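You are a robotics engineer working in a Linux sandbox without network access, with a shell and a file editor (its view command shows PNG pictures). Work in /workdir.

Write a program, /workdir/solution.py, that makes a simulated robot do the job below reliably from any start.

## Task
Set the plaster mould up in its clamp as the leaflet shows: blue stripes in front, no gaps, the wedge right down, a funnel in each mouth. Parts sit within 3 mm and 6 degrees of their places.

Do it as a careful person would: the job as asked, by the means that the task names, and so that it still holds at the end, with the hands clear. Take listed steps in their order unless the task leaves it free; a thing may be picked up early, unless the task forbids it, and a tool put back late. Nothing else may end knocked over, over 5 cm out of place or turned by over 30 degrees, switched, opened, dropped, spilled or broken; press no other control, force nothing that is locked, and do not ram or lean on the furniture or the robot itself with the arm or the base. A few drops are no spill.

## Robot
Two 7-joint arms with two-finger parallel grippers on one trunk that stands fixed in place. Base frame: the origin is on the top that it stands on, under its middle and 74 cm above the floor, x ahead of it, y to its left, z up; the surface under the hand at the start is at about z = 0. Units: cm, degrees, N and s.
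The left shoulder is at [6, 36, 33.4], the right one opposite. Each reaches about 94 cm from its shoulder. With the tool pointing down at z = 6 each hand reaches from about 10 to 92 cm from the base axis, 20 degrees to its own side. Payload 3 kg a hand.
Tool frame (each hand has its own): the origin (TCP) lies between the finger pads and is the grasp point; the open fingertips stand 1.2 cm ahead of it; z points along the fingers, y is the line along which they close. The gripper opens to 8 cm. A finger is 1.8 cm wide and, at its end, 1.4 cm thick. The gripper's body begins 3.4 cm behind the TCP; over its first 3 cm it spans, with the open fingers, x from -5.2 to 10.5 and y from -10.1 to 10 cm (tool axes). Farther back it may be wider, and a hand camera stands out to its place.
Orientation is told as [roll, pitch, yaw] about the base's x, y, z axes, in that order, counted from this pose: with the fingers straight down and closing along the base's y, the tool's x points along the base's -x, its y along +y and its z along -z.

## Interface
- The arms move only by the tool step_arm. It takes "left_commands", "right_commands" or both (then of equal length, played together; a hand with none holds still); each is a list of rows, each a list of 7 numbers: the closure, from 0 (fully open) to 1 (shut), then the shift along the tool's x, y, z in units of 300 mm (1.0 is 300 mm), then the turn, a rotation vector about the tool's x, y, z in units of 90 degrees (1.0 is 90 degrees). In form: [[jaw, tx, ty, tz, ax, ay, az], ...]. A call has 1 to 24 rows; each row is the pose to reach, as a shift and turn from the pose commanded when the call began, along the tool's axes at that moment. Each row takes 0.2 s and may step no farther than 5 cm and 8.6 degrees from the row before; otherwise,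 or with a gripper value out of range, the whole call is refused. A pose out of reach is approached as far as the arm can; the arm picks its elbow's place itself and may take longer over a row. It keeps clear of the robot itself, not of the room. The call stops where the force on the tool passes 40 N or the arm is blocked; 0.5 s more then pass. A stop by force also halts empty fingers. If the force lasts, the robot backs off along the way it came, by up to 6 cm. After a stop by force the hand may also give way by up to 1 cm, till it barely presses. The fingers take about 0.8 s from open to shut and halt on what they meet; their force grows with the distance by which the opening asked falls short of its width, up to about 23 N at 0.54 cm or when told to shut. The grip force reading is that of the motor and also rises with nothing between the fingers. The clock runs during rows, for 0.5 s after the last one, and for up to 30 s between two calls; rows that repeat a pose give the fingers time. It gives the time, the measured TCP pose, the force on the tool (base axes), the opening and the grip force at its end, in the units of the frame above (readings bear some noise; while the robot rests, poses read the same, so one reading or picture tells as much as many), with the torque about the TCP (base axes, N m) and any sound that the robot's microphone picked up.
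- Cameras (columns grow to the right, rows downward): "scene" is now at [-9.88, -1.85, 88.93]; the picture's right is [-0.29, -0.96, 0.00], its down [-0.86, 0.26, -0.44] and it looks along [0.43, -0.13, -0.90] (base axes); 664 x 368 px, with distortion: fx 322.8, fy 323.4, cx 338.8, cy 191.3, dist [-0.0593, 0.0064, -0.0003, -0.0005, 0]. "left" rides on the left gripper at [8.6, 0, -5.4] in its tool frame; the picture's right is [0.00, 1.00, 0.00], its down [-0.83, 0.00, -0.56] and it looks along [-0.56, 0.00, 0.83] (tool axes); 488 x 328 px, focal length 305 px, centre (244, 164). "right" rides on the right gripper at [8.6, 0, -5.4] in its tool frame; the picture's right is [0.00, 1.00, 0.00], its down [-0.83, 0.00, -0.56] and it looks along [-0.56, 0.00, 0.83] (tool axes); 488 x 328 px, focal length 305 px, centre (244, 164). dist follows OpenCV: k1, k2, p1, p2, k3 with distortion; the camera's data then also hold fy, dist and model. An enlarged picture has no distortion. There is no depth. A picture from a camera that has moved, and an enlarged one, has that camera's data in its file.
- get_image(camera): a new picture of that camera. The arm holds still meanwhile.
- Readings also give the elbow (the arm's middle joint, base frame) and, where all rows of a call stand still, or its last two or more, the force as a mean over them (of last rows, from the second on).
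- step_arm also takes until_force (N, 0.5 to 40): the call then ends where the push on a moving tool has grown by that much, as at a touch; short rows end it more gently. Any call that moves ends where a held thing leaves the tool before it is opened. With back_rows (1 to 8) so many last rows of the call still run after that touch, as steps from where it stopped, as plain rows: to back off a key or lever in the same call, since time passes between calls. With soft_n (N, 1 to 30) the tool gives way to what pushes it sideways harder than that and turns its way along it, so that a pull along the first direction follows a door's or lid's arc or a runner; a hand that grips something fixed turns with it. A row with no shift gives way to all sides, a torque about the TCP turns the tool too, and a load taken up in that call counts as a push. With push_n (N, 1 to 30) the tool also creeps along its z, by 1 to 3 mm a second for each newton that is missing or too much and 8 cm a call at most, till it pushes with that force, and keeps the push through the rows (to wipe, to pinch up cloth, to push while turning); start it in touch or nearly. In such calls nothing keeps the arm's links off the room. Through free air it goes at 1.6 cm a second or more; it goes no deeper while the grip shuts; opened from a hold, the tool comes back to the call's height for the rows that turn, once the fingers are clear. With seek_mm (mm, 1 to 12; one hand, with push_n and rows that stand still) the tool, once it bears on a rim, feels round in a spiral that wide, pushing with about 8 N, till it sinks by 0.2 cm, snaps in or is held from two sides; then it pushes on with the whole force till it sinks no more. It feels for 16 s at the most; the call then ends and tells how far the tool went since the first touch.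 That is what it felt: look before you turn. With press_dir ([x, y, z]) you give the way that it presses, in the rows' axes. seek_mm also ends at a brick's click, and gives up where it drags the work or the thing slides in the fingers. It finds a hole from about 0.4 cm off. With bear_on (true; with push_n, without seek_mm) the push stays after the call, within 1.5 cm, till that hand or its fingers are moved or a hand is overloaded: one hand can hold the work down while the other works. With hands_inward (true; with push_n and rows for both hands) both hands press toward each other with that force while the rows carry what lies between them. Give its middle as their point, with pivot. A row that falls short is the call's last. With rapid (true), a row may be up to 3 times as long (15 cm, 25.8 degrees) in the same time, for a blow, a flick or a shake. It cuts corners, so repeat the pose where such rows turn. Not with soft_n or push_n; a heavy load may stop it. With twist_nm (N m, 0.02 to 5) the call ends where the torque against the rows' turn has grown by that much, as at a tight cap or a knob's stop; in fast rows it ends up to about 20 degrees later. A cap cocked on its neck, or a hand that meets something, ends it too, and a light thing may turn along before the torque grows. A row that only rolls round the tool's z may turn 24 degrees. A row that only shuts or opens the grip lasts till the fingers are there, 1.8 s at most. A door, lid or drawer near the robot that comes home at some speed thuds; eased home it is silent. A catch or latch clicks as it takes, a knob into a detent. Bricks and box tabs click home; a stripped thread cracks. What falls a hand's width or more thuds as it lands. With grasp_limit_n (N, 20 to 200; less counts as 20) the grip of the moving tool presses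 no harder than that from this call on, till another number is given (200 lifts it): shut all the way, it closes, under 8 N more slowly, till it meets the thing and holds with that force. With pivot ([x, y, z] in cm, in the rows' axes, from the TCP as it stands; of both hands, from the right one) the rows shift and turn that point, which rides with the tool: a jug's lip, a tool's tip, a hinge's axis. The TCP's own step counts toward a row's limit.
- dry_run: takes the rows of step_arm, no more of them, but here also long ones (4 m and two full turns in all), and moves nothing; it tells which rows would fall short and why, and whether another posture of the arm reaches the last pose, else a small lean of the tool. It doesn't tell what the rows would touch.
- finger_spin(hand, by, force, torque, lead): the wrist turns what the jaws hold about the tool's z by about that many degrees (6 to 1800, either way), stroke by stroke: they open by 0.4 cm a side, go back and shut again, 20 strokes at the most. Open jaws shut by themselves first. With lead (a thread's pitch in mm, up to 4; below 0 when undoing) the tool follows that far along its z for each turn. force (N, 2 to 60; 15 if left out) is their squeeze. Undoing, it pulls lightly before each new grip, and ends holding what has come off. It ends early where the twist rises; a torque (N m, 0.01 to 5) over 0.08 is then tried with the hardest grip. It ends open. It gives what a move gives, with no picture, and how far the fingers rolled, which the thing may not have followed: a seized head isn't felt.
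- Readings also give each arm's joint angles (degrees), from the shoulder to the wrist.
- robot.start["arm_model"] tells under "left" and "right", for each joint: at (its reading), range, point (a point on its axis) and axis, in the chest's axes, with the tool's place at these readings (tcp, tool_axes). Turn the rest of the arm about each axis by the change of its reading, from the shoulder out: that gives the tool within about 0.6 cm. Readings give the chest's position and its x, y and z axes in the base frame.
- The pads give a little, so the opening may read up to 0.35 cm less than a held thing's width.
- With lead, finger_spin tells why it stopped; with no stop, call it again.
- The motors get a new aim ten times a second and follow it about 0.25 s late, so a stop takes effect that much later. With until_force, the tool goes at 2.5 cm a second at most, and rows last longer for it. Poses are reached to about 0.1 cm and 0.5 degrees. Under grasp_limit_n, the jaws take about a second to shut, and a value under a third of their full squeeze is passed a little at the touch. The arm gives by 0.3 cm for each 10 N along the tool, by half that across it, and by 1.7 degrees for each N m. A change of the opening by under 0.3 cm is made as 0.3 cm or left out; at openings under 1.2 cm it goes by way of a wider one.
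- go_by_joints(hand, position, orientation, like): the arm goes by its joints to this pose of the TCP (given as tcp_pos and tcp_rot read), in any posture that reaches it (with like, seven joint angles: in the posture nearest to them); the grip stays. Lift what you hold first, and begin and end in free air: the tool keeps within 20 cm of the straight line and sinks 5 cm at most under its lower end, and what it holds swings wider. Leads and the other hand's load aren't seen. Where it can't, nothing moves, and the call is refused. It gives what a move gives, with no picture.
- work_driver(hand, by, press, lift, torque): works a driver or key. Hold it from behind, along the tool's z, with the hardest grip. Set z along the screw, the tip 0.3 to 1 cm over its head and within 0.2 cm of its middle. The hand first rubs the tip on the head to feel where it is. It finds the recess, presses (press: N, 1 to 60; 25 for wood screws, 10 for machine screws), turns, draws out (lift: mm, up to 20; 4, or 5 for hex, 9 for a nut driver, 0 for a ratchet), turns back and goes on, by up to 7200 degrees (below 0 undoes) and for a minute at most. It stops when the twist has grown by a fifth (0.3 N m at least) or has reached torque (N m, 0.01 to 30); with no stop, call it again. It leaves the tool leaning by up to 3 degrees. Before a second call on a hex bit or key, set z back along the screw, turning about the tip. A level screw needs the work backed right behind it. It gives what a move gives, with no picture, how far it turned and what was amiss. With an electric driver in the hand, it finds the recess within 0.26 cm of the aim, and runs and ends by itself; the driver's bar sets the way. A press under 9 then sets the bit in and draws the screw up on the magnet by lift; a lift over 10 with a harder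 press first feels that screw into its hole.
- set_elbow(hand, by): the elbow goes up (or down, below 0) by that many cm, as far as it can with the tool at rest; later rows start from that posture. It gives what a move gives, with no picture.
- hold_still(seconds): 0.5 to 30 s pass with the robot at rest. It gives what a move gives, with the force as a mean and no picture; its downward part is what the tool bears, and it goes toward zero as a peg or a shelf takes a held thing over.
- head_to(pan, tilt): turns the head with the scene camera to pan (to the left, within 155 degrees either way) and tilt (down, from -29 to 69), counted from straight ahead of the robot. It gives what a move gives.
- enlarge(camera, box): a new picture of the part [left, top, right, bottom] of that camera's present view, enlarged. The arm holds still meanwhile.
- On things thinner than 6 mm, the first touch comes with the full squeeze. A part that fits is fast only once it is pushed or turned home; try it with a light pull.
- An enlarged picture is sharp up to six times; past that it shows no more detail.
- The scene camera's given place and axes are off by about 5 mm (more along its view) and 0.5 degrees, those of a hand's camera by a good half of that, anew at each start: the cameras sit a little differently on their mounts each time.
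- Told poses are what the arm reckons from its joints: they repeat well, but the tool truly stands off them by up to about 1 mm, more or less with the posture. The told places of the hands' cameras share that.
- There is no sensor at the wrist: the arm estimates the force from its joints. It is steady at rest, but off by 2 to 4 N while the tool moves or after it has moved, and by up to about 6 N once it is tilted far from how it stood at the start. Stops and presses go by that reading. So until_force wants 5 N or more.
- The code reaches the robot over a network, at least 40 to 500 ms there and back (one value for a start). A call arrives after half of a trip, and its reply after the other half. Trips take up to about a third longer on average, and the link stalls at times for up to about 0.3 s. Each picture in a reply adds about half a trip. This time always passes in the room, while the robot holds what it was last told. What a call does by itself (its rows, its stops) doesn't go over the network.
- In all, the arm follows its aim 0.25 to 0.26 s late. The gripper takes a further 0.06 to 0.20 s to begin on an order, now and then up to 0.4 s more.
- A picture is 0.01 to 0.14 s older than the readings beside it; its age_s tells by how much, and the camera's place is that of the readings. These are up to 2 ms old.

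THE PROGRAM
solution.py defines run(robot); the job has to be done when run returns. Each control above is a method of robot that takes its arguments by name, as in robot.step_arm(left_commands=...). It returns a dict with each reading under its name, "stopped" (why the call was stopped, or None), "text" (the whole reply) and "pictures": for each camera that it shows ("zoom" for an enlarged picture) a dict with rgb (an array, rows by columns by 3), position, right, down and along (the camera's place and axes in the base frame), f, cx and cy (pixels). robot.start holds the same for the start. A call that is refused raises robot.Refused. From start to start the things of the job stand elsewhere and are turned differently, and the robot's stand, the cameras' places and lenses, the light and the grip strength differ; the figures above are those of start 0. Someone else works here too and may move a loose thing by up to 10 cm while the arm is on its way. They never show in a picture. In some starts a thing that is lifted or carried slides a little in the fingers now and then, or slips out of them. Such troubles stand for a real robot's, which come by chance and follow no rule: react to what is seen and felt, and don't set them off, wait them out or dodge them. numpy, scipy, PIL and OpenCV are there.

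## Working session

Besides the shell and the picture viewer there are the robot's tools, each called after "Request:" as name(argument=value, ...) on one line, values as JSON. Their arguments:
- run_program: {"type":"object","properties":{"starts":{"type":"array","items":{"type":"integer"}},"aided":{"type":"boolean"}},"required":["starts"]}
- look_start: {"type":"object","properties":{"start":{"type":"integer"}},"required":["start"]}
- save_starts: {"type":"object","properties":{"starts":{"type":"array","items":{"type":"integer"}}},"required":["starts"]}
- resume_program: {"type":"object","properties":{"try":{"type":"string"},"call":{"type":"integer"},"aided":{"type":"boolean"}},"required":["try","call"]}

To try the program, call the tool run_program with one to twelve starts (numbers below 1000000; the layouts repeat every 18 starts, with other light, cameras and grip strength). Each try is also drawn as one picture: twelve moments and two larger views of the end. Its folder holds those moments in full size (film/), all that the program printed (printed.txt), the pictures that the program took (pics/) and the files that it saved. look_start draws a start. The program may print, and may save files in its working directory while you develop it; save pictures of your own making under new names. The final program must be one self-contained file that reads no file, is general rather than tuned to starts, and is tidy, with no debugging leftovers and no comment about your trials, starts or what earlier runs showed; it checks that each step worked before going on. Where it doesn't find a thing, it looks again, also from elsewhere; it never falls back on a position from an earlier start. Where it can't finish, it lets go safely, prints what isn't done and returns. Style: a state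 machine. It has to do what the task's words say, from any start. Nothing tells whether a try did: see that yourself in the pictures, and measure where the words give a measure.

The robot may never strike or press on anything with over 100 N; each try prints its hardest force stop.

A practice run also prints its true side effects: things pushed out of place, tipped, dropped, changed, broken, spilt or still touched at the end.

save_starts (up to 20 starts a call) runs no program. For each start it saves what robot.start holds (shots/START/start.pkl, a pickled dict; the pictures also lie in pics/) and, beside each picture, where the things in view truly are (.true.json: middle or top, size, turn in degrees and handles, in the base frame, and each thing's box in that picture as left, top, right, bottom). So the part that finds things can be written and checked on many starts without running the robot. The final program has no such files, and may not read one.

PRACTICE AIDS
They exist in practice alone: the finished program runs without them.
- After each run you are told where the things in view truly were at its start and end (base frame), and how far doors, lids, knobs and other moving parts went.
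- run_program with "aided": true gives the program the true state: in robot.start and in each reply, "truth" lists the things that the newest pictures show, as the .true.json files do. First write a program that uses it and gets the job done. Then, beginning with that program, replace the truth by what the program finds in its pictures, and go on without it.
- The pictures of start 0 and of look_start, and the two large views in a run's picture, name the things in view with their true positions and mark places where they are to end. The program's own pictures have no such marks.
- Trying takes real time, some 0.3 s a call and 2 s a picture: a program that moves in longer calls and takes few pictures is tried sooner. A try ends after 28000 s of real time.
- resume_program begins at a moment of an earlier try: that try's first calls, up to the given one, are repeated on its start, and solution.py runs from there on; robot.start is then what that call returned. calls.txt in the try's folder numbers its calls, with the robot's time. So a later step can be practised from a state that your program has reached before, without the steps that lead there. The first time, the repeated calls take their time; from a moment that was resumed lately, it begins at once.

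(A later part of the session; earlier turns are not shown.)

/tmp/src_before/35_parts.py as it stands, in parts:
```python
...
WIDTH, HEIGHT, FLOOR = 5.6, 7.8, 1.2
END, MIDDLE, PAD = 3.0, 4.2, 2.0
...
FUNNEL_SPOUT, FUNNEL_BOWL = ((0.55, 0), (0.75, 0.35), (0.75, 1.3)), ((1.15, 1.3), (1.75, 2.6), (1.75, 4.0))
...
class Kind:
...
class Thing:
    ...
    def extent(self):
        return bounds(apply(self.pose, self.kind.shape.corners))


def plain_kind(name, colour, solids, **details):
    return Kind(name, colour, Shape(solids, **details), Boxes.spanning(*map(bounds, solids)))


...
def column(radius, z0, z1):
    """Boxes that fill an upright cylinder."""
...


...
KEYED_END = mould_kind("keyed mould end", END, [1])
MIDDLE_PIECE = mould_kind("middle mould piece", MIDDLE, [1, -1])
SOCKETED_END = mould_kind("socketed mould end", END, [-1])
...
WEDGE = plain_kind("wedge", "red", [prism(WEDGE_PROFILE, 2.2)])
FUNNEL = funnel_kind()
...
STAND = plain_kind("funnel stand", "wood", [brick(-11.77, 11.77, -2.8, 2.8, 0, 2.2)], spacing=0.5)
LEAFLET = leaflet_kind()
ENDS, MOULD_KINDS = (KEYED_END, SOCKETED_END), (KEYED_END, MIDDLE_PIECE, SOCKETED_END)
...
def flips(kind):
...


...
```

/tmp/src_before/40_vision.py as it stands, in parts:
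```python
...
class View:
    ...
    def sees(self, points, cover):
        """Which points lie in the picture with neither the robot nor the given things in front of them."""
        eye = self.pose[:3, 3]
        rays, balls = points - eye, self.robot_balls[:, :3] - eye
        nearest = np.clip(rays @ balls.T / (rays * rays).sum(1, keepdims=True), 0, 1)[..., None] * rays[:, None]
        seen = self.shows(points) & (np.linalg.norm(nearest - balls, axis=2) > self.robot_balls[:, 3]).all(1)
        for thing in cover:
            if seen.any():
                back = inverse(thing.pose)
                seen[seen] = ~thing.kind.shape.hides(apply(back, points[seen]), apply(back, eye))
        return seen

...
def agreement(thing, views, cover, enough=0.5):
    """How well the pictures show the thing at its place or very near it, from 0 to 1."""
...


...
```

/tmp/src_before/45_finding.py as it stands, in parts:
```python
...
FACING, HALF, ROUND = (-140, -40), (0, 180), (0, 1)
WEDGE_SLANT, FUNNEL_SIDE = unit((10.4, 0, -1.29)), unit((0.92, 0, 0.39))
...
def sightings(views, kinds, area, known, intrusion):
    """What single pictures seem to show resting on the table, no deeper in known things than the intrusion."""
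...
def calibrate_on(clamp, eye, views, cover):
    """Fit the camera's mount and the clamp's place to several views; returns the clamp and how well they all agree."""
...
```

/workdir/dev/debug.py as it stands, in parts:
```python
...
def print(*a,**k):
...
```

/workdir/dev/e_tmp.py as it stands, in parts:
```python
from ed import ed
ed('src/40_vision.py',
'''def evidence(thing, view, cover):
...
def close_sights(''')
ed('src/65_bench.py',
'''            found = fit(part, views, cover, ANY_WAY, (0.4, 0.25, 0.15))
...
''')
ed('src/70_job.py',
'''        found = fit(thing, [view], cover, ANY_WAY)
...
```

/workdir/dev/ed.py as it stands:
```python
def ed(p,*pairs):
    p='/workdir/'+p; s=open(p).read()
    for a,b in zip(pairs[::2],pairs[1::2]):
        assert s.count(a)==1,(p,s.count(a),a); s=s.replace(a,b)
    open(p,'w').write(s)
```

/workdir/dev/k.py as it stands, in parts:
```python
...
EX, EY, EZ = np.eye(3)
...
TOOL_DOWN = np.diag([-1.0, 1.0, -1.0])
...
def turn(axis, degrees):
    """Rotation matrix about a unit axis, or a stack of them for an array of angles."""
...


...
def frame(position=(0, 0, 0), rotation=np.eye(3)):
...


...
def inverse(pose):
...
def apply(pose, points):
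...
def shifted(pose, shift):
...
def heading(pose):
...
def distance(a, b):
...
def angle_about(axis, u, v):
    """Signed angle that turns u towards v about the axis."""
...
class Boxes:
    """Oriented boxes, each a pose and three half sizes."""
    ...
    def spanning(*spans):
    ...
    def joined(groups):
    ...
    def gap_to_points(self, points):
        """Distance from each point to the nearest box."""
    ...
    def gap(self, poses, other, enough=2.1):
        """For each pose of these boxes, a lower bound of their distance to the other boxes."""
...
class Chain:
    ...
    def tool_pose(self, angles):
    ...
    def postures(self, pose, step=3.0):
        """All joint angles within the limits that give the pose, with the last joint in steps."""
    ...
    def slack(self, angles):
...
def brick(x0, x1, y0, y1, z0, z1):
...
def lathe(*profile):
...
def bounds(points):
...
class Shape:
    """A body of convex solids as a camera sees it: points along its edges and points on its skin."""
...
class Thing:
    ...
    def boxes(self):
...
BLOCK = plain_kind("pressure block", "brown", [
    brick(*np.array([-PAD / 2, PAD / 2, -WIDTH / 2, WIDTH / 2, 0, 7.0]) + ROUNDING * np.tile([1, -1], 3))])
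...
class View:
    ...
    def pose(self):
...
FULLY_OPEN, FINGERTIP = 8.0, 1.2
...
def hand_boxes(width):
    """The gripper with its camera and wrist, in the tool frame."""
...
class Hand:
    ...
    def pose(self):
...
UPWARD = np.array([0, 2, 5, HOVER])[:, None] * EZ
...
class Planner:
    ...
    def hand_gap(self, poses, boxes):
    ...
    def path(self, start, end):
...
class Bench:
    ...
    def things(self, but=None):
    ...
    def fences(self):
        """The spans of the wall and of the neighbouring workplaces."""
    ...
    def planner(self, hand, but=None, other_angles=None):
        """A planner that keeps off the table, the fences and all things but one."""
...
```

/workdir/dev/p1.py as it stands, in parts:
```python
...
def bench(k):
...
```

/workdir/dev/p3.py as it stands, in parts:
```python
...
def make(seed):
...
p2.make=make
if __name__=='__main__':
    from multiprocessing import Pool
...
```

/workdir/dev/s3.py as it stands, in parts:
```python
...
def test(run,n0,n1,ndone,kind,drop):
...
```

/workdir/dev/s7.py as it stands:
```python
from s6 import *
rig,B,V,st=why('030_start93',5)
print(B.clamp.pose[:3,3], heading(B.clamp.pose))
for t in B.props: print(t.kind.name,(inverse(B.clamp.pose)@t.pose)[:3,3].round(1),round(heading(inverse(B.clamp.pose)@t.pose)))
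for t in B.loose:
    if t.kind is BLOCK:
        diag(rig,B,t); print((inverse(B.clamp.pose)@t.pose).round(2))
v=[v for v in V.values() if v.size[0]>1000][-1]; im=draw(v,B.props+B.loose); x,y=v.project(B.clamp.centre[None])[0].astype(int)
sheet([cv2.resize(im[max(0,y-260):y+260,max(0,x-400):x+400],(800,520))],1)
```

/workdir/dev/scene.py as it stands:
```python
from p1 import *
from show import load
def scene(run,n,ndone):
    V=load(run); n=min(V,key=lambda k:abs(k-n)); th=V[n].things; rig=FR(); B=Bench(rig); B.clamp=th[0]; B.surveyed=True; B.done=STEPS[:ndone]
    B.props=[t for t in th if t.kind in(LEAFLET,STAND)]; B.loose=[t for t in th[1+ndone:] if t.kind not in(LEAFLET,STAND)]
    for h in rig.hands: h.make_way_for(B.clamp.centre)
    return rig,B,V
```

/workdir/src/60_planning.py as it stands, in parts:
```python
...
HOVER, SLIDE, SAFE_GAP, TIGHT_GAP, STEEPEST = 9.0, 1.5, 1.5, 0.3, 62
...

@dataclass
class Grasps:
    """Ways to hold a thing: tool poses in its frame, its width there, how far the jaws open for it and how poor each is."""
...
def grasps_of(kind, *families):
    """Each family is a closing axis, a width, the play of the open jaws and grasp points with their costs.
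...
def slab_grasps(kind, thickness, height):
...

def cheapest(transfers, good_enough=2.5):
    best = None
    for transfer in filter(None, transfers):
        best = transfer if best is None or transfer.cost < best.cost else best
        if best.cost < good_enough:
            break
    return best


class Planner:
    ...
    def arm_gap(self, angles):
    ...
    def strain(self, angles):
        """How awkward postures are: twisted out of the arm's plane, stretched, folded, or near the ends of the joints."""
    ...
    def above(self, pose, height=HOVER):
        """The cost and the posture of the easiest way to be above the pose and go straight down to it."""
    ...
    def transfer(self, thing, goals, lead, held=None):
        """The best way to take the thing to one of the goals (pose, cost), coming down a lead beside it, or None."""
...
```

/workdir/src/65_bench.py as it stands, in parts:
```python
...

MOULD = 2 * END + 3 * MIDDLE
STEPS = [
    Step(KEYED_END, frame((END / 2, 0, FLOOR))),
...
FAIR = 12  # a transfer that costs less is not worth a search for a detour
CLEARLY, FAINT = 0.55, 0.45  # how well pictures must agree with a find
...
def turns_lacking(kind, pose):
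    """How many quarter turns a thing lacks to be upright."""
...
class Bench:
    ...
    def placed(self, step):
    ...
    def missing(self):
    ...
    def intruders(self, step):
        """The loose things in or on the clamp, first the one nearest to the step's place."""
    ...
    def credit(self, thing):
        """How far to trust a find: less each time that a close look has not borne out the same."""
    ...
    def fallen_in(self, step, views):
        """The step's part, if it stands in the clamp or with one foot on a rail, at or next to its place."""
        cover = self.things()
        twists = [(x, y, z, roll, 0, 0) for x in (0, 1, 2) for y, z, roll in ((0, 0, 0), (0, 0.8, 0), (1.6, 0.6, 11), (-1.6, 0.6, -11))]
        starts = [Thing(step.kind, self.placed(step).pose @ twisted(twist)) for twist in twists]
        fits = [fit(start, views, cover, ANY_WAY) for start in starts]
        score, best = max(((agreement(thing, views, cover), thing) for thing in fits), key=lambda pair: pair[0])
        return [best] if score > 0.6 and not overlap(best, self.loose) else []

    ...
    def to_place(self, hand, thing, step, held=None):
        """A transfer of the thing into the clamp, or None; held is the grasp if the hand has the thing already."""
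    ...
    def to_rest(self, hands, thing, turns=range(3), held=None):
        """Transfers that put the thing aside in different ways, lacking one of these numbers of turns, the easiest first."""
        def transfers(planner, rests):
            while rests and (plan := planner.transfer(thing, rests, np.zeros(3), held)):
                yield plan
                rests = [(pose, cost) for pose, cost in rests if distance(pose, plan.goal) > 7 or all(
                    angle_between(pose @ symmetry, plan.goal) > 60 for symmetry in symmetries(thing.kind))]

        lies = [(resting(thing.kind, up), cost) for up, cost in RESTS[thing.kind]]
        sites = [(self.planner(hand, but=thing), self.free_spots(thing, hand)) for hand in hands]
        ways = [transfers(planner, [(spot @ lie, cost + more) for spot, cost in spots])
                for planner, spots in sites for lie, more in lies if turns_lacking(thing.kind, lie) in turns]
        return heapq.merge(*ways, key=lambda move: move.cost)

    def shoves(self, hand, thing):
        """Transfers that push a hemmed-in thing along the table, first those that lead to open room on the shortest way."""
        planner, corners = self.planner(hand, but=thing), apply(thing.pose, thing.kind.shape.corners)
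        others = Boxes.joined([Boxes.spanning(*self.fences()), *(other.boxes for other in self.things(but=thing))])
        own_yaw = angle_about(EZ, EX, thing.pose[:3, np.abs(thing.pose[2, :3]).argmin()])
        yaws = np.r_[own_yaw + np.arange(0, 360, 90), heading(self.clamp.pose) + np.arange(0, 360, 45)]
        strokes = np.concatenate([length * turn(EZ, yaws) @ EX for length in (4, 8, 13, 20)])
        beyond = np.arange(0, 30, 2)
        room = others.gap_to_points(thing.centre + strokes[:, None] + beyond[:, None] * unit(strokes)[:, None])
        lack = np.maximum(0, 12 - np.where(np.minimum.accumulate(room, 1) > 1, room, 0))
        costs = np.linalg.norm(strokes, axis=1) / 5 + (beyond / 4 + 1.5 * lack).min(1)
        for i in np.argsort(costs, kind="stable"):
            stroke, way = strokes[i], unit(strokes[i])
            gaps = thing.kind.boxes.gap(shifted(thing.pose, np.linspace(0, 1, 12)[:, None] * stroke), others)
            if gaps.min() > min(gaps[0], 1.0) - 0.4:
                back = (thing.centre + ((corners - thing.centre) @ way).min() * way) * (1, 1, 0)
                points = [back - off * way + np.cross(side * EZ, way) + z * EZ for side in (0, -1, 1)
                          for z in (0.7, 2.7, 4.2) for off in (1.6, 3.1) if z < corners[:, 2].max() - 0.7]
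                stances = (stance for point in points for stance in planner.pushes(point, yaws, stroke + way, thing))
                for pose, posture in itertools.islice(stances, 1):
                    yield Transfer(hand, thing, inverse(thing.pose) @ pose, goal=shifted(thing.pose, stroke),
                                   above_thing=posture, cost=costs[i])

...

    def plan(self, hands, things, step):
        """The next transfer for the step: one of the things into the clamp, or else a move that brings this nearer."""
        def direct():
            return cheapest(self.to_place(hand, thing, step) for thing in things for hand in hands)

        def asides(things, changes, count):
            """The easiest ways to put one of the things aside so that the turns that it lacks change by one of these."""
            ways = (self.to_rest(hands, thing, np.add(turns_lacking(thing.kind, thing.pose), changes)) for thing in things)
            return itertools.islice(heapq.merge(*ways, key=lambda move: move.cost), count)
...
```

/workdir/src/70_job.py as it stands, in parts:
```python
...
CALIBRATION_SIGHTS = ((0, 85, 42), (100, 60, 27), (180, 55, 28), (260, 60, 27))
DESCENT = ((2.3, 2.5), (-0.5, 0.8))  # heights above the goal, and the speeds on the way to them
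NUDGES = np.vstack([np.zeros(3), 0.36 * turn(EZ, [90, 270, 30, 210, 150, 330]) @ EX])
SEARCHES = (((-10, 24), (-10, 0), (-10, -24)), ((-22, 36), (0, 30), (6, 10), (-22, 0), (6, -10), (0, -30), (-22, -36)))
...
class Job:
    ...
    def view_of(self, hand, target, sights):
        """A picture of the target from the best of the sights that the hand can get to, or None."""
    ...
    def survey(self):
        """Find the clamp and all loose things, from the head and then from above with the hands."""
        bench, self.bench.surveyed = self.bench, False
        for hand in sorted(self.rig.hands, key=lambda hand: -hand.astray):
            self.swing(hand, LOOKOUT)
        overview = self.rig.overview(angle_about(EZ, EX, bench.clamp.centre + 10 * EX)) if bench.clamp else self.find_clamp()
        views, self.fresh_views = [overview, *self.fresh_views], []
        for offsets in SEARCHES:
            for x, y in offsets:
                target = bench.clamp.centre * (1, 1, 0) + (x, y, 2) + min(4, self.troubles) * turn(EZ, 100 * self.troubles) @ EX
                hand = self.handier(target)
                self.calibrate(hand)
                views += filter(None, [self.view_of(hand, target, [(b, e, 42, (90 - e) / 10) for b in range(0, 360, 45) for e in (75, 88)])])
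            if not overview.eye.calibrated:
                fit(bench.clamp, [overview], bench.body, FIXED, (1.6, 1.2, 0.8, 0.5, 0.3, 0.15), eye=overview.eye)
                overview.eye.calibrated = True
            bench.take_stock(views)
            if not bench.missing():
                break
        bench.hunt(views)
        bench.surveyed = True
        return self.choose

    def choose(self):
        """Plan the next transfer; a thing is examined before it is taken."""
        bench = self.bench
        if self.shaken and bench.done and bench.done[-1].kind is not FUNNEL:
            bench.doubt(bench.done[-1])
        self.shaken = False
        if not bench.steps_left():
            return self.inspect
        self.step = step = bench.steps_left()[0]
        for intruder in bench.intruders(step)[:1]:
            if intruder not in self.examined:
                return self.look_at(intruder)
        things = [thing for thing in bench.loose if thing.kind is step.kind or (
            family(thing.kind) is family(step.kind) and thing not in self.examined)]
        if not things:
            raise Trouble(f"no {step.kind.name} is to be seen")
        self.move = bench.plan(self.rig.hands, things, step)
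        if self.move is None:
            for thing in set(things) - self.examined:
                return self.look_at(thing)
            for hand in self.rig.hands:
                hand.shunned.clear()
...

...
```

```bash
cd /workdir/dev && cat > s8.py <<'E'
from s6 import *
import p3
def dg(rig,B,thing):
    C=inverse(B.clamp.pose); print(thing.kind.name,'extent',bounds(apply(C@thing.pose,thing.kind.shape.corners)).round(1).tolist(),'done',len(B.done),'clamp',B.clamp.pose[:2,3].round(),[(t.kind.name[:4],(C@t.pose)[:2,3].round(1).tolist(),round(heading(C@t.pose))) for t in B.props+B.loose if t is not thing and (C@t.pose)[1,3]>2 and -14<(C@t.pose)[0,3]<40])
    hand=rig.hands[0]; P=B.planner(hand,but=thing); corners=apply(thing.pose,thing.kind.shape.corners)
    others=Boxes.joined([Boxes.spanning(*B.fences()),*(o.boxes for o in B.things(but=thing))])
    own=angle_about(EZ,EX,thing.pose[:3,np.abs(thing.pose[2,:3]).argmin()])
    yaws=np.r_[own+np.arange(0,360,90),heading(B.clamp.pose)+np.arange(0,360,45)]
    for y in yaws:
        way=turn(EZ,y)@EX; stroke=4*way
        gaps=thing.kind.boxes.gap(shifted(thing.pose,np.linspace(0,1,12)[:,None]*stroke),others)
        if not gaps.min()>min(gaps[0],1)-.4: continue
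        back=(thing.centre+((corners-thing.centre)@way).min()*way)*(1,1,0)
        best=(-9,)
        for side in (0,-1,1,-2,2):
          for z in (.7,1.3,2.7,4.2):
            if z>corners[:,2].max()-.6: continue
            for off in (1.3,1.6,3.1):
                pt=back-off*way+np.cross(side*EZ,way)+z*EZ
                combos=[(yy,l) for yy in yaws for l in range(-45,46,9)]
                poses=frame(pt,[turn(EZ,a)@turn(EY,l)@TOOL_DOWN for a,l in combos])@frame(-FINGERTIP*EZ)
                g=np.min([P.hand_gap(shifted(poses,s*(stroke+way)),hand_boxes(0)) for s in (0,.5,1)]+[hand_boxes(0).gap(poses,thing.boxes)],0)
                g2=np.min([P.hand_gap(shifted(poses,s*(stroke+way)+u),hand_boxes(0)) for s in (0,.5,1) for u in UPWARD]+[hand_boxes(0).gap(shifted(poses,u),thing.boxes) for u in UPWARD],0)
                i=g2.argmax()
                if g2[i]>best[0]: best=(round(g2[i],2),round(g.max(),2),side,z,off,round((combos[i][0]-heading(B.clamp.pose))%360),combos[i][1])
        print('  dir',round((y-heading(B.clamp.pose))%360),'gap0',gaps[0].round(2),best)
if __name__=='__main__':
    rig,B,V=scene('030_start93',99999,5); dg(rig,B,[t for t in B.loose if t.kind is BLOCK][0])
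    for s in (3,6,12,28,29,31):
        k,rig,B,st,t,name=p3.make(s); print(s,name,end=' '); dg(rig,B,t)
E
timeout 570 python3 s8.py
```

```text
pressure block extent [[10.0, 18.4], [4.0, 11.5], [-0.1, 2.0]] done 5 clamp [40.  1.] [('leaf', [7.2, 14.2], 2)]
  dir 19 gap0 -0.02 (np.float64(0.78), np.float64(0.78), 0, 1.3, 3.1, 90, 27)
  dir 0 gap0 -0.02 (np.float64(0.89), np.float64(0.89), -2, 1.3, 3.1, 90, 27)
  dir 45 gap0 -0.02 (np.float64(0.41), np.float64(0.41), 2, 1.3, 1.3, 90, 18)
  dir 135 gap0 -0.02 (np.float64(0.09), np.float64(0.09), -1, 1.3, 1.6, 90, 27)
  dir 180 gap0 -0.02 (np.float64(0.89), np.float64(0.89), 2, 1.3, 3.1, 90, 27)
3 X keyed mould end extent [[-7.8, 0.6], [5.9, 12.3], [-0.1, 3.0]] done 0 clamp [39.  1.] [('leaf', [7.9, 13.8], 3), ('pres', [7.1, 10.4], 85)]
  dir 186 gap0 1.13 (np.float64(-0.42), np.float64(-0.42), 2, 1.3, 1.3, 90, 0)
  dir 180 gap0 1.13 (np.float64(-0.18), np.float64(-0.18), 2, 1.3, 1.3, 90, 0)
6 Y middle mould piece extent [[10.7, 19.5], [7.1, 13.9], [-0.0, 5.6]] done 3 clamp [39.  1.] [('leaf', [7.9, 13.8], 3), ('pres', [7.1, 10.4], 85)]
  dir 0 gap0 0.35 (np.float64(0.01), np.float64(0.01), 2, 4.2, 1.3, 90, 0)
  dir 315 gap0 0.35 (np.float64(0.38), np.float64(0.38), -1, 4.2, 1.3, 90, 0)
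12 side funnel extent [[2.8, 6.5], [6.6, 11.2], [-0.0, 3.7]] done 10 clamp [39.  1.] [('leaf', [7.9, 13.8], 3)]
  dir 336 gap0 2.1 (np.float64(0.22), np.float64(0.22), -2, 2.7, 1.6, 90, 27)
  dir 0 gap0 2.1 (np.float64(0.75), np.float64(0.75), -1, 2.7, 3.1, 90, 27)
  dir 180 gap0 2.1 (np.float64(0.9), np.float64(0.9), 1, 2.7, 3.1, 90, 27)
28 -Z wedge extent [[2.7, 5.8], [6.7, 11.3], [-0.1, 10.3]] done 6 clamp [34.  1.] [('leaf', [3.4, 11.7], -1)]
  dir 356 gap0 0.46 (np.float64(-0.33), np.float64(-0.33), -2, 4.2, 3.1, 225, 0)
  dir 176 gap0 0.46 (np.float64(-0.33), np.float64(-0.33), 2, 4.2, 3.1, 315, 0)
  dir 0 gap0 0.46 (np.float64(-0.33), np.float64(-0.33), -2, 4.2, 3.1, 225, 0)
  dir 180 gap0 0.46 (np.float64(-0.33), np.float64(-0.33), 2, 4.2, 3.1, 315, 0)
29 X socketed mould end extent [[4.9, 13.5], [6.2, 12.9], [0.6, 3.6]] done 4 clamp [39.  1.] [('leaf', [7.9, 15.7], 1), ('pres', [26.8, 10.6], -16)]
  dir 189 gap0 2.1 (np.float64(0.2), np.float64(0.2), -2, 1.3, 1.6, 279, 18)
  dir 9 gap0 2.1 (np.float64(0.6), np.float64(0.6), 0, 1.3, 3.1, 99, 18)
  dir 0 gap0 2.1 (np.float64(1.02), np.float64(1.02), -2, 1.3, 3.1, 99, 18)
  dir 180 gap0 2.1 (np.float64(0.56), np.float64(0.56), -2, 1.3, 1.6, 99, 9)
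31 -X wedge extent [[3.0, 14.4], [4.2, 10.7], [0.7, 3.6]] done 6 clamp [34.  6.] [('leaf', [20.1, 11.0], -1)]
  dir 168 gap0 0.16 (np.float64(0.42), np.float64(0.42), -1, 1.3, 3.1, 90, 9)
  dir 0 gap0 0.16 (np.float64(0.99), np.float64(0.99), -2, 1.3, 3.1, 90, 18)
  dir 180 gap0 0.16 (np.float64(0.99), np.float64(0.99), 2, 1.3, 3.1, 90, 18)
```

```bash
cd /workdir && cat > /tmp/e1.py <<'E'
import sys; sys.path.insert(0,'/workdir/dev')
from ed import ed
ed('src/65_bench.py',
'''                back = (thing.centre + ((corners - thing.centre) @ way).min() * way) * (1, 1, 0)
                points = [back - off * way + np.cross(side * EZ, way) + z * EZ for side in (0, -1, 1)
                          for z in (0.7, 2.7, 4.2) for off in (1.6, 3.1) if z < corners[:, 2].max() - 0.7]
''',
'''                axes = frame(thing.centre * (1, 1, 0), turn(EZ, angle_about(EZ, EX, way)))
                (back, _), (right, left), (_, top) = bounds(apply(inverse(axes), corners))
                points = [apply(axes, (back - off, side, z)) for side in (0, -1, 1, -2, 2) if right + 0.7 < side < left - 0.7
                          for z in (1.2, 2.7, 4.2) if z < max(top - 0.6, 1.3) for off in (1.6, 3.1)]
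''')
E
python3 /tmp/e1.py && python3 dev/build.py lib && cd dev && timeout 570 python3 p3.py "[3,6,12,16,28,29,31,1,19,38]"; python3 s7.py | tail -6 | head -2
```

```text
  3 L3 keye0 X at[-4  9]  FAIL 7s
  6 L3 midd3 Y at[15 10]  FAIL 7s
 12 L3 funn10 side at[4 9]  FAIL 25s
 16 L9 funn8 -Z at[24  9] [L4 push][R25 t1][L13] ok 84s
 28 L9 wedg6 -Z at[4 9]  FAIL 9s
 29 L7 sock4 X at[ 9 10] [L8 push][L10] ok 10s
 31 L14 wedg6 -X at[9 7] [L5 push][R3 t1][L8] ok 27s
  1 L1 pres5 Y at[25  5] [L4 push][R8 t0][R5] ok 33s
 19 L4 midd1 X at[23 10] [R9 push][R11] ok 7s
 38 L2 wedg6 -Y at[-2  6] [L4 push][L16 t1][L13] ok 25s
failed [3, 6, 12, 28]
   left pressure block 1272 free 0 gap -1.79 reach 0 shoves [([46.0, -30.0], np.float64(5.0)), ([46.0, -18.0], np.float64(5.6))]
   right pressure block 1272 free 0 gap -1.79 reach 0 shoves [([46.0, -30.0], np.float64(5.0)), ([46.0, -18.0], np.float64(5.6))]
```

```bash
cd /workdir && cat > /tmp/e1.py <<'E'
import sys,re; sys.path.insert(0,'/workdir/dev')
s=open('src/65_bench.py').read()
i=s.index('    def plan(self, hands, things, step):')
s=s[:i]+'''
class Tactics:
    """Finds the next transfer for a step: one of the things into the clamp, or else a move that brings this nearer."""

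    def __init__(self, bench, hands, things, step):
        self.bench, self.hands, self.things, self.step = bench, hands, things, step
        self.rearrangements = []

    def direct(self):
        return cheapest(self.bench.to_place(hand, thing, self.step) for thing in self.things for hand in self.hands)

    def asides(self, changes, count):
        """The easiest ways to put one of the things aside so that the turns that it lacks change by one of these."""
        ways = (self.bench.to_rest(self.hands, thing, np.add(turns_lacking(thing.kind, thing.pose), changes))
                for thing in self.things)
        return list(itertools.islice(heapq.merge(*ways, key=cost_of), count))

    def shoves(self, things):
        return sorted((move for thing in things for hand in self.hands
                       for move in itertools.islice(self.bench.shoves(hand, thing), 10)), key=cost_of)

    def advances(self):
        """Whether one of the things can be placed, or turned nearer to upright."""
        return self.direct() or self.asides([-1], 1)

    def takeable(self):
        return self.advances() or (not self.rearrangements and self.asides([0], 1))

    def after(self, move, test):
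        """What the test would give once the move is made."""
        now, move.thing.pose = move.thing.pose, move.goal
        outcome = test()
        move.thing.pose = now
        return outcome

    def helpful(self, moves, test):
        return next((move for move in moves if self.after(move, test)), None)

    def hinder(self, *others):
        """Whether one of the things could be taken if the others were gone."""
        loose, self.bench.loose = self.bench.loose, [thing for thing in self.bench.loose if thing not in others]
        freed, self.bench.loose = self.takeable(), loose
        return freed

    def placing(self):
        """The first move of the easiest way into the clamp, which may lead by a place on the table; or None."""
        found = self.direct()
        if found and found.cost < FAIR:
            return found
        self.rearrangements = self.asides([-1, 0, 1], 8 * len(self.things))
        ways = [(found.cost, found)] if found else []
        for move in self.rearrangements:
            if sequel := self.after(move, self.direct):
                ways.append((move.cost / 2 + sequel.cost + 2, move))
                if sequel.cost < FAIR:
                    break
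        return min(ways, key=lambda way: way[0])[1] if ways else None

    def turning(self):
        """A move that turns one of the things nearer to upright, or after which that can be done; or None."""
        if turnings := self.asides([-1], 8):
            return self.helpful(turnings, self.advances) or turnings[0]
        return self.helpful(self.asides([0], 24), self.advances)

    def clearing(self, others):
        """A move that takes one of the others well away from the things; or None."""
        for other in others:
            moves = [move for move in itertools.islice(self.bench.to_rest(self.hands, other), 8)
                     if all(distance(move.goal, thing.pose) > 11 for thing in (other, *self.things))]
            if moves:
                return self.helpful(moves, self.advances) or moves[0]
        return None

    def making_room(self):
        """A move that clears a neighbour away, or shifts or pushes one of the things to where there is more room; or None."""
        sites = np.array([thing.centre for thing in (*self.things, self.bench.placed(self.step))])
        gaps = {other: other.boxes.gap_to_points(sites).min() for other in self.bench.loose if other not in self.things}
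        near = sorted((other for other in gaps if gaps[other] < 13), key=gaps.get)
        if near and self.hinder(*near) and (move := self.clearing(itertools.chain(filter(self.hinder, near), near))):
            return move
        if self.rearrangements:
            return self.rearrangements[0]
        pushes = self.shoves(self.things)
        return self.helpful(pushes, self.takeable) or cheapest(pushes) or self.clearing(near)

    def next_move(self):
        for intruder in self.bench.intruders(self.step)[:1]:
            if intruder not in self.things:
                return next(self.bench.to_rest(self.hands, intruder), None) or cheapest(self.shoves([intruder]))
            self.things = [intruder]
        return self.placing() or self.turning() or self.making_room()
'''
s=s.replace("key=lambda move: move.cost)","key=cost_of)")
open('src/65_bench.py','w').write(s)
from ed import ed
ed('src/60_planning.py','''def cheapest(''','''def cost_of(transfer):
    return transfer.cost


def cheapest(''')
ed('src/70_job.py','bench.plan(self.rig.hands, things, step)','Tactics(bench, self.rig.hands, things, step).next_move()')
E
python3 /tmp/e1.py && python3 dev/build.py lib && cd dev && sed -i 's/B.plan(rig.hands,\([^;]*\),st)/Tactics(B,rig.hands,\1,st).next_move()/' p1.py p2.py && grep -n "Tactics\|B.plan(" *.py | head; timeout 500 python3 p3.py "[3,6,16,29,31,19]"
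cat > s9.py <<'E'
from s8 import *
k,rig,B,st,t,name=p3.make(12)
C=B.clamp.pose
for h in rig.hands:
    P=B.planner(h,but=t)
    for d,side in ((0,-1),(180,1)):
        way=turn(EZ,heading(C)+d)@EX; corners=apply(t.pose,t.kind.shape.corners)
        axes=frame(t.centre*(1,1,0),turn(EZ,angle_about(EZ,EX,way))); (back,_),(r,l),(_,top)=bounds(apply(inverse(axes),corners))
        pose=frame(apply(axes,(back-3.1,side,2.7)),turn(EZ,heading(C)+90)@turn(EY,27)@TOOL_DOWN)@frame(-FINGERTIP*EZ)
        o=h.chain.postures(pose); o=o[h.chain.slack(o).min(1)>3]
        print(h.side,d,r,l,P.hand_gap(pose[None],hand_boxes(0)),len(o),P.arm_gap(o).max() if len(o) else None,P.above(pose)[0])
E
python3 s9.py
```

```text
k.py:1658:class Tactics:
k.py:1938:        self.move = Tactics(bench, self.rig.hands, things, step).next_move()
l1.py:7:            m=B.plan(rig.hands,ly or c,st)
p1.py:25:            res=Tactics(B,rig.hands,ly or c,st).next_move()
p2.py:28:        res=Tactics(B,rig.hands,[t0],st).next_move()
r1.py:13:t=[t for t in B.loose if t.kind is MIDDLE_PIECE][0]; m=B.plan(rig.hands,[t],STEPS[3]); print(m.cost,m.above_thing,h.chain.tool_pose(m.above_thing)[:3,3])
r2.py:6:t0=time.time(); m=B.plan(rig.hands,B.loose,STEPS[7]); print(m.hand.side,m.cost,time.time()-t0)
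s4.py:9:        t0=time.time(); m=B.plan(rig.hands,[t],STEPS[ndone]); print(run,m and (m.hand.side,m.thing.kind.name,m.final,m.width,round(m.cost,1),m.thing.centre.round(),m.goal[:3,3].round(),lean(m.thing.pose@m.grasp)),f'{time.time()-t0:.0f}s')
  3 L3 keye0 X at[-4  9] [sockR1 t0][presR3 t0][L12 push][L12 push][middR3 t0][R19 t1][L10] ok 184s
  6 L3 midd3 Y at[15 10] [funnL2 t0][funnL6 t0][funnR3 t0][wedgR8 t1] FAIL 278s
 16 L9 funn8 -Z at[24  9] [L4 push][R25 t1][L13] ok 106s
 29 L7 sock4 X at[ 9 10] [L8 push][L10] ok 13s
 31 L14 wedg6 -X at[9 7] [L5 push][R3 t1][L8] ok 34s
 19 L4 midd1 X at[23 10] [R9 push][R11] ok 9s
failed [6]
left 0 -1.9783841416237564 2.6269659609795966 [0.75] 43 -0.242965491462364 inf
left 180 -2.6269659609795966 1.9783841416237564 [0.92] 30 0.18932836989669255 inf
right 0 -1.9783841416237564 2.6269659609795966 [0.75] 37 -0.24506444273773553 inf
right 180 -2.6269659609795966 1.9783841416237564 [0.92] 48 0.1871388553808515 inf
```

```bash
cd /workdir && cat dev/build.py && python3 dev/build.py && awk 'length>125{print FILENAME":"FNR": "length}' src/*.py | wc -l; awk 'length>132{print FILENAME":"FNR": "length}' src/*.py; python3 - <<'E'
import re,ast,collections
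s=open('/workdir/solution.py').read(); t=ast.parse(s)
names=collections.Counter(re.findall(r'[A-Za-z_]\w*',s))
for n in ast.walk(t):
    if isinstance(n,(ast.FunctionDef,ast.ClassDef)) and names[n.name]<2: print('unused def',n.name)
    if isinstance(n,ast.Name) and isinstance(n.ctx,ast.Store) and names[n.id]<2: print('unused',n.id)
    if isinstance(n,ast.Attribute) and isinstance(n.ctx,ast.Store) and names[n.attr]<2: print('unused attr',n.attr)
    if isinstance(n,ast.alias) and names[n.name.split('.')[-1]]<2 and not n.asname: print('unused import',n.name)
E
head -5 solution.py; wc -l solution.py
```

```text
"""build.py [extra.py]: solution.py = src/*.py (+ extra, which overrides run)"""
import glob,sys
parts=[open(f).read().strip('\n') for f in sorted(glob.glob('/workdir/src/*.py'))]
lib='\n\n\n'.join(parts)+'\n'
open('/workdir/dev/k.py','w').write(lib)
if len(sys.argv)>1 and sys.argv[1]=='lib': sys.exit()
open('/workdir/solution.py','w').write(lib+''.join('\n\n'+open(f).read() for f in sys.argv[1:]))
31
src/45_finding.py:129: 136
src/50_body.py:9: 147
src/60_planning.py:56: 139
src/60_planning.py:178: 133
src/65_bench.py:110: 136
src/65_bench.py:123: 136
src/70_job.py:162: 141
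import heapq
import itertools
from collections import Counter
from contextlib import suppress
from dataclasses import dataclass, field, replace
2190 solution.py
```

```bash
cd /workdir && awk 'length>126{print FILENAME":"FNR": "$0}' src/*.py
```

```text
src/10_geometry.py:145:         free = np.abs(axes @ (centres[n, i] - middles[j])[..., None]) - np.abs(axes @ np.swapaxes(spans, 1, 2)) @ np.ones((6, 1))
src/35_parts.py:66:     return Kind("funnel", "yellow", shape, Boxes.joined([Boxes.spanning((-0.6, 0.6, -0.6, 0.6, 0, 1.5)), column(1.75, 1.5, 4.0)]))
src/35_parts.py:117:         return [Thing(kind, thing.pose @ flip) for kind in (ENDS if thing.kind in ENDS else [thing.kind]) for flip in flips(kind)]
src/45_finding.py:56:         gx, gy = (cv2.Sobel(flat, -1, *order) / 4 / np.sqrt(flat.mean(2, keepdims=True) / 100 + 0.1) for order in ((0, 1), (1, 0)))
src/45_finding.py:90:     Template(LEAFLET, base=0.7, level=1.2, band=2.5, yaws=FACING, tries=8, bare=[(x, -2, 0) for x in np.linspace(-20, 20, 14)]),
src/45_finding.py:98:         (MIDDLE_PIECE, EY), (MIDDLE_PIECE, -EZ), (KEYED_END, -EX), (KEYED_END, EY), (KEYED_END, -EZ), (BLOCK, EX), (BLOCK, EY))),
src/45_finding.py:129:     candidates = [(odds * credit(thing), thing) for score, thing, odds, _ in sightings(views, wanted, area, known, 1.2) if score > 0.35]
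src/45_finding.py:130:     rated, wanted, found = [(odds * agreement(thing, views, known), odds, thing) for odds, thing in candidates], list(wanted), []
src/45_finding.py:246:         hidden = np.any([o.kind.shape.hides(apply(inverse(o.pose), points), apply(inverse(o.pose), eye)) for o in cover], 0).mean()
src/45_finding.py:249:         sights.append((bearing, elevation, reach, 5 * hidden + alike + 2 * askew + abs(elevation - 48) / 15 + (reach - 21) / 10))
src/50_body.py:9: ARM_BASE = plain_kind("arm base", "", [brick(-15.5, 7.2, -9.5, 9.5, 0, 3), brick(-13, 1, -7.5, 7.5, 3, 14), lathe((6.5, 0), (6.5, 30))], spacing=5)
src/60_planning.py:46:     return grasps_of(kind, (EY, WIDTH, 2.0, [(x, 0, z, cost + 4 * off / thickness) for x, off in sides for z, cost in levels]),
src/60_planning.py:54:                                             for share in (-0.4, -0.2, 0, 0.2, 0.4) for z in (1.4, 3.0, 4.7, 6.5, 8.4, 9.3, 10.1)]),
src/60_planning.py:55:                      (EX + WEDGE_SLANT, 2.5, 2.4, [(0.78 + z / 16, y, z, 2 + abs(y)) for y in (-1, 0, 1) for z in (5.8, 9.7)])),
src/60_planning.py:56:     FUNNEL: grasps_of(FUNNEL, *((turn(EZ, yaw) @ EY, 3.5, 1.2, [(0, 0, z, cost) for z, cost in ((3.2, 0), (3.7, 0.4), (4.2, 2), (2.1, 4))])
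src/60_planning.py:142:         costs = self.strain(options) + np.abs(options - self.hand.angles).max(1, initial=0) / 150 + np.maximum(0, 4 - gaps) / 2
src/60_planning.py:178:                 (pick_cost, start), (place_cost, end) = (0, None) if held else self.above(picks[i]), self.above(place, HOVER + SLIDE)
src/60_planning.py:250:         turning = frame(rotation=self.chain.tool_pose(self.hand.angles + shares * (move.above_goal - self.hand.angles))[:, :3, :3])
src/60_planning.py:279:         """Of the tool poses, those that the hand can come down to from the height, each with its posture there, the best first."""
src/60_planning.py:285:         """Postures that aim the hand's camera at the target from the sights (bearing, elevation, range, cost), the best first."""
src/60_planning.py:296:         """Poses and postures that put the shut fingertips at a point beside a thing, with room for a stroke, the best first."""
src/65_bench.py:20:     *(Step(FUNNEL, frame((END + i * MIDDLE, 0, FLOOR + HEIGHT - FUNNEL_SPOUT[-1][1])), lead=0.0, slant=0.0) for i in range(4)),
src/65_bench.py:110:         for things, kinds, bar in ((self.props, [LEAFLET], FAINT), (self.loose, self.missing(), CLEARLY), (self.props, [STAND], FAINT)):
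src/65_bench.py:123:         twists = [(x, y, z, roll, 0, 0) for x in (0, 1, 2) for y, z, roll in ((0, 0, 0), (0, 0.8, 0), (1.6, 0.6, 11), (-1.6, 0.6, -11))]
src/65_bench.py:163:         costs = np.maximum(0, 12 - room) / 2 + np.maximum(0, np.abs(reach - 52) - 14) / 3 + np.maximum(0, 22 - spots[:, 0]) / 3
src/70_job.py:76:         """Learn how the hand's camera sits, from pictures of the clamp on all sides; one that keeps failing is done without."""
src/70_job.py:82:         clamp, score = calibrate_on(bench.clamp, hand.eye, views, bench.things(but=bench.clamp)) if len(views) > 1 else (None, 0)
src/70_job.py:159:                 target = bench.clamp.centre * (1, 1, 0) + (x, y, 2) + min(4, self.troubles) * turn(EZ, 100 * self.troubles) @ EX
src/70_job.py:162:                 views += filter(None, [self.view_of(hand, target, [(b, e, 42, (90 - e) / 10) for b in range(0, 360, 45) for e in (75, 88)])])
```

```bash
cd /workdir && cat > /tmp/e1.py <<'E'
import sys; sys.path.insert(0,'/workdir/dev')
from ed import ed
ed('src/10_geometry.py','import heapq\n','''"""Sets the plaster mould up in its clamp: five mould pieces, the pressure block, the wedge and four funnels.

The things are found by laying the edges of their models on the pictures of the head and hand cameras. A planner picks the
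hand, grasp and way for each part. The state machine at the end of the file (Job) looks at the outcome of every step and
takes up again what has been moved, has slid in the jaws or has fallen.
"""

import heapq
''',
'''        free = np.abs(axes @ (centres[n, i] - middles[j])[..., None]) - np.abs(axes @ np.swapaxes(spans, 1, 2)) @ np.ones((6, 1))
''','''        apart = np.abs(axes @ (centres[n, i] - middles[j])[..., None])
        free = apart - np.abs(axes @ np.swapaxes(spans, 1, 2)) @ np.ones((6, 1))
''')
ed('src/35_parts.py','''    return Kind("funnel", "yellow", shape, Boxes.joined([Boxes.spanning((-0.6, 0.6, -0.6, 0.6, 0, 1.5)), column(1.75, 1.5, 4.0)]))
''','''    boxes = Boxes.joined([Boxes.spanning((-0.6, 0.6, -0.6, 0.6, 0, 1.5)), column(1.75, 1.5, 4.0)])
    return Kind("funnel", "yellow", shape, boxes)
''','''        return [Thing(kind, thing.pose @ flip) for kind in (ENDS if thing.kind in ENDS else [thing.kind]) for flip in flips(kind)]
''','''        kinds = ENDS if thing.kind in ENDS else [thing.kind]
        return [Thing(kind, thing.pose @ flip) for kind in kinds for flip in flips(kind)]
''')
ed('src/45_finding.py','''        gx, gy = (cv2.Sobel(flat, -1, *order) / 4 / np.sqrt(flat.mean(2, keepdims=True) / 100 + 0.1) for order in ((0, 1), (1, 0)))
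''','''        brightness = np.sqrt(flat.mean(2, keepdims=True) / 100 + 0.1)
        gx, gy = (cv2.Sobel(flat, -1, *order) / 4 / brightness for order in ((0, 1), (1, 0)))
''','''yaws=FACING, tries=8, bare=[(x, -2, 0) for x in np.linspace(-20, 20, 14)]),
''','''yaws=FACING, tries=8,
             bare=[(x, -2, 0) for x in np.linspace(-20, 20, 14)]),
''','''(KEYED_END, EY), (KEYED_END, -EZ), (BLOCK, EX), (BLOCK, EY))),
''','''(KEYED_END, EY), (KEYED_END, -EZ),
        (BLOCK, EX), (BLOCK, EY))),
''','''    candidates = [(odds * credit(thing), thing) for score, thing, odds, _ in sightings(views, wanted, area, known, 1.2) if score > 0.35]
    rated, wanted, found = [(odds * agreement(thing, views, known), odds, thing) for odds, thing in candidates], list(wanted), []
''','''    seen = sightings(views, wanted, area, known, 1.2)
    candidates = [(odds * credit(thing), thing) for score, thing, odds, _ in seen if score > 0.35]
    rated = [(odds * agreement(thing, views, known), odds, thing) for odds, thing in candidates]
    wanted, found = list(wanted), []
''','''        hidden = np.any([o.kind.shape.hides(apply(inverse(o.pose), points), apply(inverse(o.pose), eye)) for o in cover], 0).mean()
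''','''        hidden = np.any([other.hides(points, eye) for other in cover], 0).mean()
''','''        sights.append((bearing, elevation, reach, 5 * hidden + alike + 2 * askew + abs(elevation - 48) / 15 + (reach - 21) / 10))
''','''        cost = 5 * hidden + alike + 2 * askew + abs(elevation - 48) / 15 + (reach - 21) / 10
        sights.append((bearing, elevation, reach, cost))
''')
ed('src/35_parts.py','''        return bounds(apply(self.pose, self.kind.shape.corners))
''','''        return bounds(apply(self.pose, self.kind.shape.corners))

    def hides(self, points, eye):
        back = inverse(self.pose)
        return self.kind.shape.hides(apply(back, points), apply(back, eye))
''')
ed('src/40_vision.py','''                back = inverse(thing.pose)
                seen[seen] = ~thing.kind.shape.hides(apply(back, points[seen]), apply(back, eye))
''','''                seen[seen] = ~thing.hides(points[seen], eye)
''')
ed('src/50_body.py','''ARM_BASE = plain_kind("arm base", "", [brick(-15.5, 7.2, -9.5, 9.5, 0, 3), brick(-13, 1, -7.5, 7.5, 3, 14), lathe((6.5, 0), (6.5, 30))], spacing=5)
ARM_BASE.boxes = Boxes.joined([Boxes.spanning((-15.5, 7.2, -9.5, 9.5, 0, 3), (-13, 1, -7.5, 7.5, 3, 14)), column(6.5, 0, 30)])
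''','''PEDESTAL = ((-15.5, 7.2, -9.5, 9.5, 0, 3), (-13, 1, -7.5, 7.5, 3, 14))
ARM_BASE = Kind("arm base", "", Shape([*(brick(*span) for span in PEDESTAL), lathe((6.5, 0), (6.5, 30))], spacing=5),
                Boxes.joined([Boxes.spanning(*PEDESTAL), column(6.5, 0, 30)]))
''')
s=open('src/60_planning.py').read()
a=s.index('    return grasps_of(kind, (EY, WIDTH, 2.0,'); b=s.index('@dataclass\nclass Transfer')
s=s[:a]+'''    by_edges = [(x, 0, z, cost + 4 * off / thickness) for x, off in sides for z, cost in levels]
    by_faces = [(0, y, z, cost + 2) for y in (-1.9, 1.9) for z, cost in levels]
    return grasps_of(kind, (EY, WIDTH, 2.0, by_edges), (EX, thickness, 2.0, by_faces))


def wedge_grasps():
    by_edges = [((1.56 + z / 8) * (0.5 + share), 0, z, abs(z - 8.4) / 3 + 2 * abs(share))
                for share in (-0.4, -0.2, 0, 0.2, 0.4) for z in (1.4, 3.0, 4.7, 6.5, 8.4, 9.3, 10.1)]
    by_faces = [(0.78 + z / 16, y, z, 2 + abs(y)) for y in (-1, 0, 1) for z in (5.8, 9.7)]
    return grasps_of(WEDGE, (EY, 4.4, 1.6, by_edges), (EX + WEDGE_SLANT, 2.5, 2.4, by_faces))


def funnel_grasps():
    points = [(0, 0, z, cost) for z, cost in ((3.2, 0), (3.7, 0.4), (4.2, 2), (2.1, 4))]
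    return grasps_of(FUNNEL, *((turn(EZ, yaw) @ EY, 3.5, 1.2, points) for yaw in range(0, 180, 10)))


GRASPS = {
    KEYED_END: slab_grasps(KEYED_END, END, HEIGHT), SOCKETED_END: slab_grasps(SOCKETED_END, END, HEIGHT),
    MIDDLE_PIECE: slab_grasps(MIDDLE_PIECE, MIDDLE, HEIGHT), BLOCK: slab_grasps(BLOCK, PAD, 7.0),
    WEDGE: wedge_grasps(), FUNNEL: funnel_grasps(),
}


'''+s[b:]
open('src/60_planning.py','w').write(s)
ed('src/60_planning.py','''        costs = self.strain(options) + np.abs(options - self.hand.angles).max(1, initial=0) / 150 + np.maximum(0, 4 - gaps) / 2
''','''        travel = np.abs(options - self.hand.angles).max(1, initial=0)
        costs = self.strain(options) + travel / 150 + np.maximum(0, 4 - gaps) / 2
''','''                (pick_cost, start), (place_cost, end) = (0, None) if held else self.above(picks[i]), self.above(place, HOVER + SLIDE)
''','''                pick_cost, start = (0, None) if held else self.above(picks[i])
                place_cost, end = self.above(place, HOVER + SLIDE)
''','''        turning = frame(rotation=self.chain.tool_pose(self.hand.angles + shares * (move.above_goal - self.hand.angles))[:, :3, :3])
''','''        postures = self.hand.angles + shares * (move.above_goal - self.hand.angles)
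        turning = frame(rotation=self.chain.tool_pose(postures)[:, :3, :3])
''','"""Of the tool poses, those that the hand can come down to from the height, each with its posture there, the best first."""',
'"""The tool poses that the hand can come down to from the height, each with its posture there, the best first."""',
'''"""Postures that aim the hand's camera at the target from the sights (bearing, elevation, range, cost), the best first."""''',
'''"""Postures that aim the camera at the target from the sights (bearing, elevation, range, cost), the best first."""''',
'''"""Poses and postures that put the shut fingertips at a point beside a thing, with room for a stroke, the best first."""''',
'''"""Stances that put the shut fingertips at a point beside a thing, with room for a stroke, the best first."""''')
ed('src/65_bench.py','''MOULD = 2 * END + 3 * MIDDLE
''','''MOULD, FUNNEL_SEAT = 2 * END + 3 * MIDDLE, FLOOR + HEIGHT - FUNNEL_SPOUT[-1][1]
''','0, FLOOR + HEIGHT - FUNNEL_SPOUT[-1][1])), lead','0, FUNNEL_SEAT)), lead',
'''        for things, kinds, bar in ((self.props, [LEAFLET], FAINT), (self.loose, self.missing(), CLEARLY), (self.props, [STAND], FAINT)):
''','''        searches = (self.props, [LEAFLET], FAINT), (self.loose, self.missing(), CLEARLY), (self.props, [STAND], FAINT)
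        for things, kinds, bar in searches:
''','''        cover = self.things()
        twists = [(x, y, z, roll, 0, 0) for x in (0, 1, 2) for y, z, roll in ((0, 0, 0), (0, 0.8, 0), (1.6, 0.6, 11), (-1.6, 0.6, -11))]
''','''        cover, footings = self.things(), ((0, 0, 0), (0, 0.8, 0), (1.6, 0.6, 11), (-1.6, 0.6, -11))
        twists = [(x, y, z, roll, 0, 0) for x in (0, 1, 2) for y, z, roll in footings]
''','''        costs = np.maximum(0, 12 - room) / 2 + np.maximum(0, np.abs(reach - 52) - 14) / 3 + np.maximum(0, 22 - spots[:, 0]) / 3
''','''        unease = np.maximum(0, np.abs(reach - 52) - 14) + np.maximum(0, 22 - spots[:, 0])
        costs = np.maximum(0, 12 - room) / 2 + unease / 3
''')
ed('src/70_job.py','''"""Learn how the hand's camera sits, from pictures of the clamp on all sides; one that keeps failing is done without."""''',
'''"""Learn how the hand's camera sits from pictures of the clamp; a camera that keeps failing is done without."""''',
'''        clamp, score = calibrate_on(bench.clamp, hand.eye, views, bench.things(but=bench.clamp)) if len(views) > 1 else (None, 0)
''','''        cover = bench.things(but=bench.clamp)
        clamp, score = calibrate_on(bench.clamp, hand.eye, views, cover) if len(views) > 1 else (None, 0)
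''','''        for offsets in SEARCHES:
            for x, y in offsets:
                target = bench.clamp.centre * (1, 1, 0) + (x, y, 2) + min(4, self.troubles) * turn(EZ, 100 * self.troubles) @ EX
''','''        veer = min(4, self.troubles) * turn(EZ, 100 * self.troubles) @ EX
        for spots in SEARCHES:
            for x, y in spots:
                target = bench.clamp.centre * (1, 1, 0) + (x, y, 2) + veer
''','[self.view_of(hand, target, [(b, e, 42, (90 - e) / 10) for b in range(0, 360, 45) for e in (75, 88)])])','[self.view_of(hand, target, SURVEY_SIGHTS)])',
'''DESCENT = ''','''SURVEY_SIGHTS = [(bearing, elevation, 42, (90 - elevation) / 10) for bearing in range(0, 360, 45) for elevation in (75, 88)]
DESCENT = ''')
E
python3 /tmp/e1.py && python3 dev/build.py dev/debug.py && awk 'length>126{print FILENAME":"FNR": "length}' src/*.py; cd dev && timeout 500 python3 p1.py "[0,3,4,8,14,16]"
```

```text
 0 [miR8.6/50 [ 21 -44]->[ 42 -50]]miR2.3/0 prL7.7/5 weL5.1/6 70s
 3 prL8.1/0 54s
 4 keR6.7/15 miR9.0/50 [miR9.8/40 [ 11 -52]->[ 22 -78]]miR2.1/5 prR5.0/5 weR10.7/53 fuL7.1/30 fuL10.9/45 fuR15.6/25 [fuL13.9/30 [ 25 -39]->[ 33 -13]]fuR7.2/37 176s
 8 prL5.5/10 [weL6.0/3 [ 26 -20]->[33 21]]weL12.0/53 65s
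14 miL6.4/5 [weR7.6/40 [ 24 -16]->[23 26]][miL8.9/30 [ 14 -21]->[42 18]]miL1.4/0 soR7.4/20 [prL4.7/20 [ 22 -27]->[42 18]]prL4.7/0 weL7.5/53 119s
16 miL5.5/15 prL5.0/5 [weL8.7/22 [ 21 -24]->[38 16]]weL10.8/53 fuR7.1/7 36s
```

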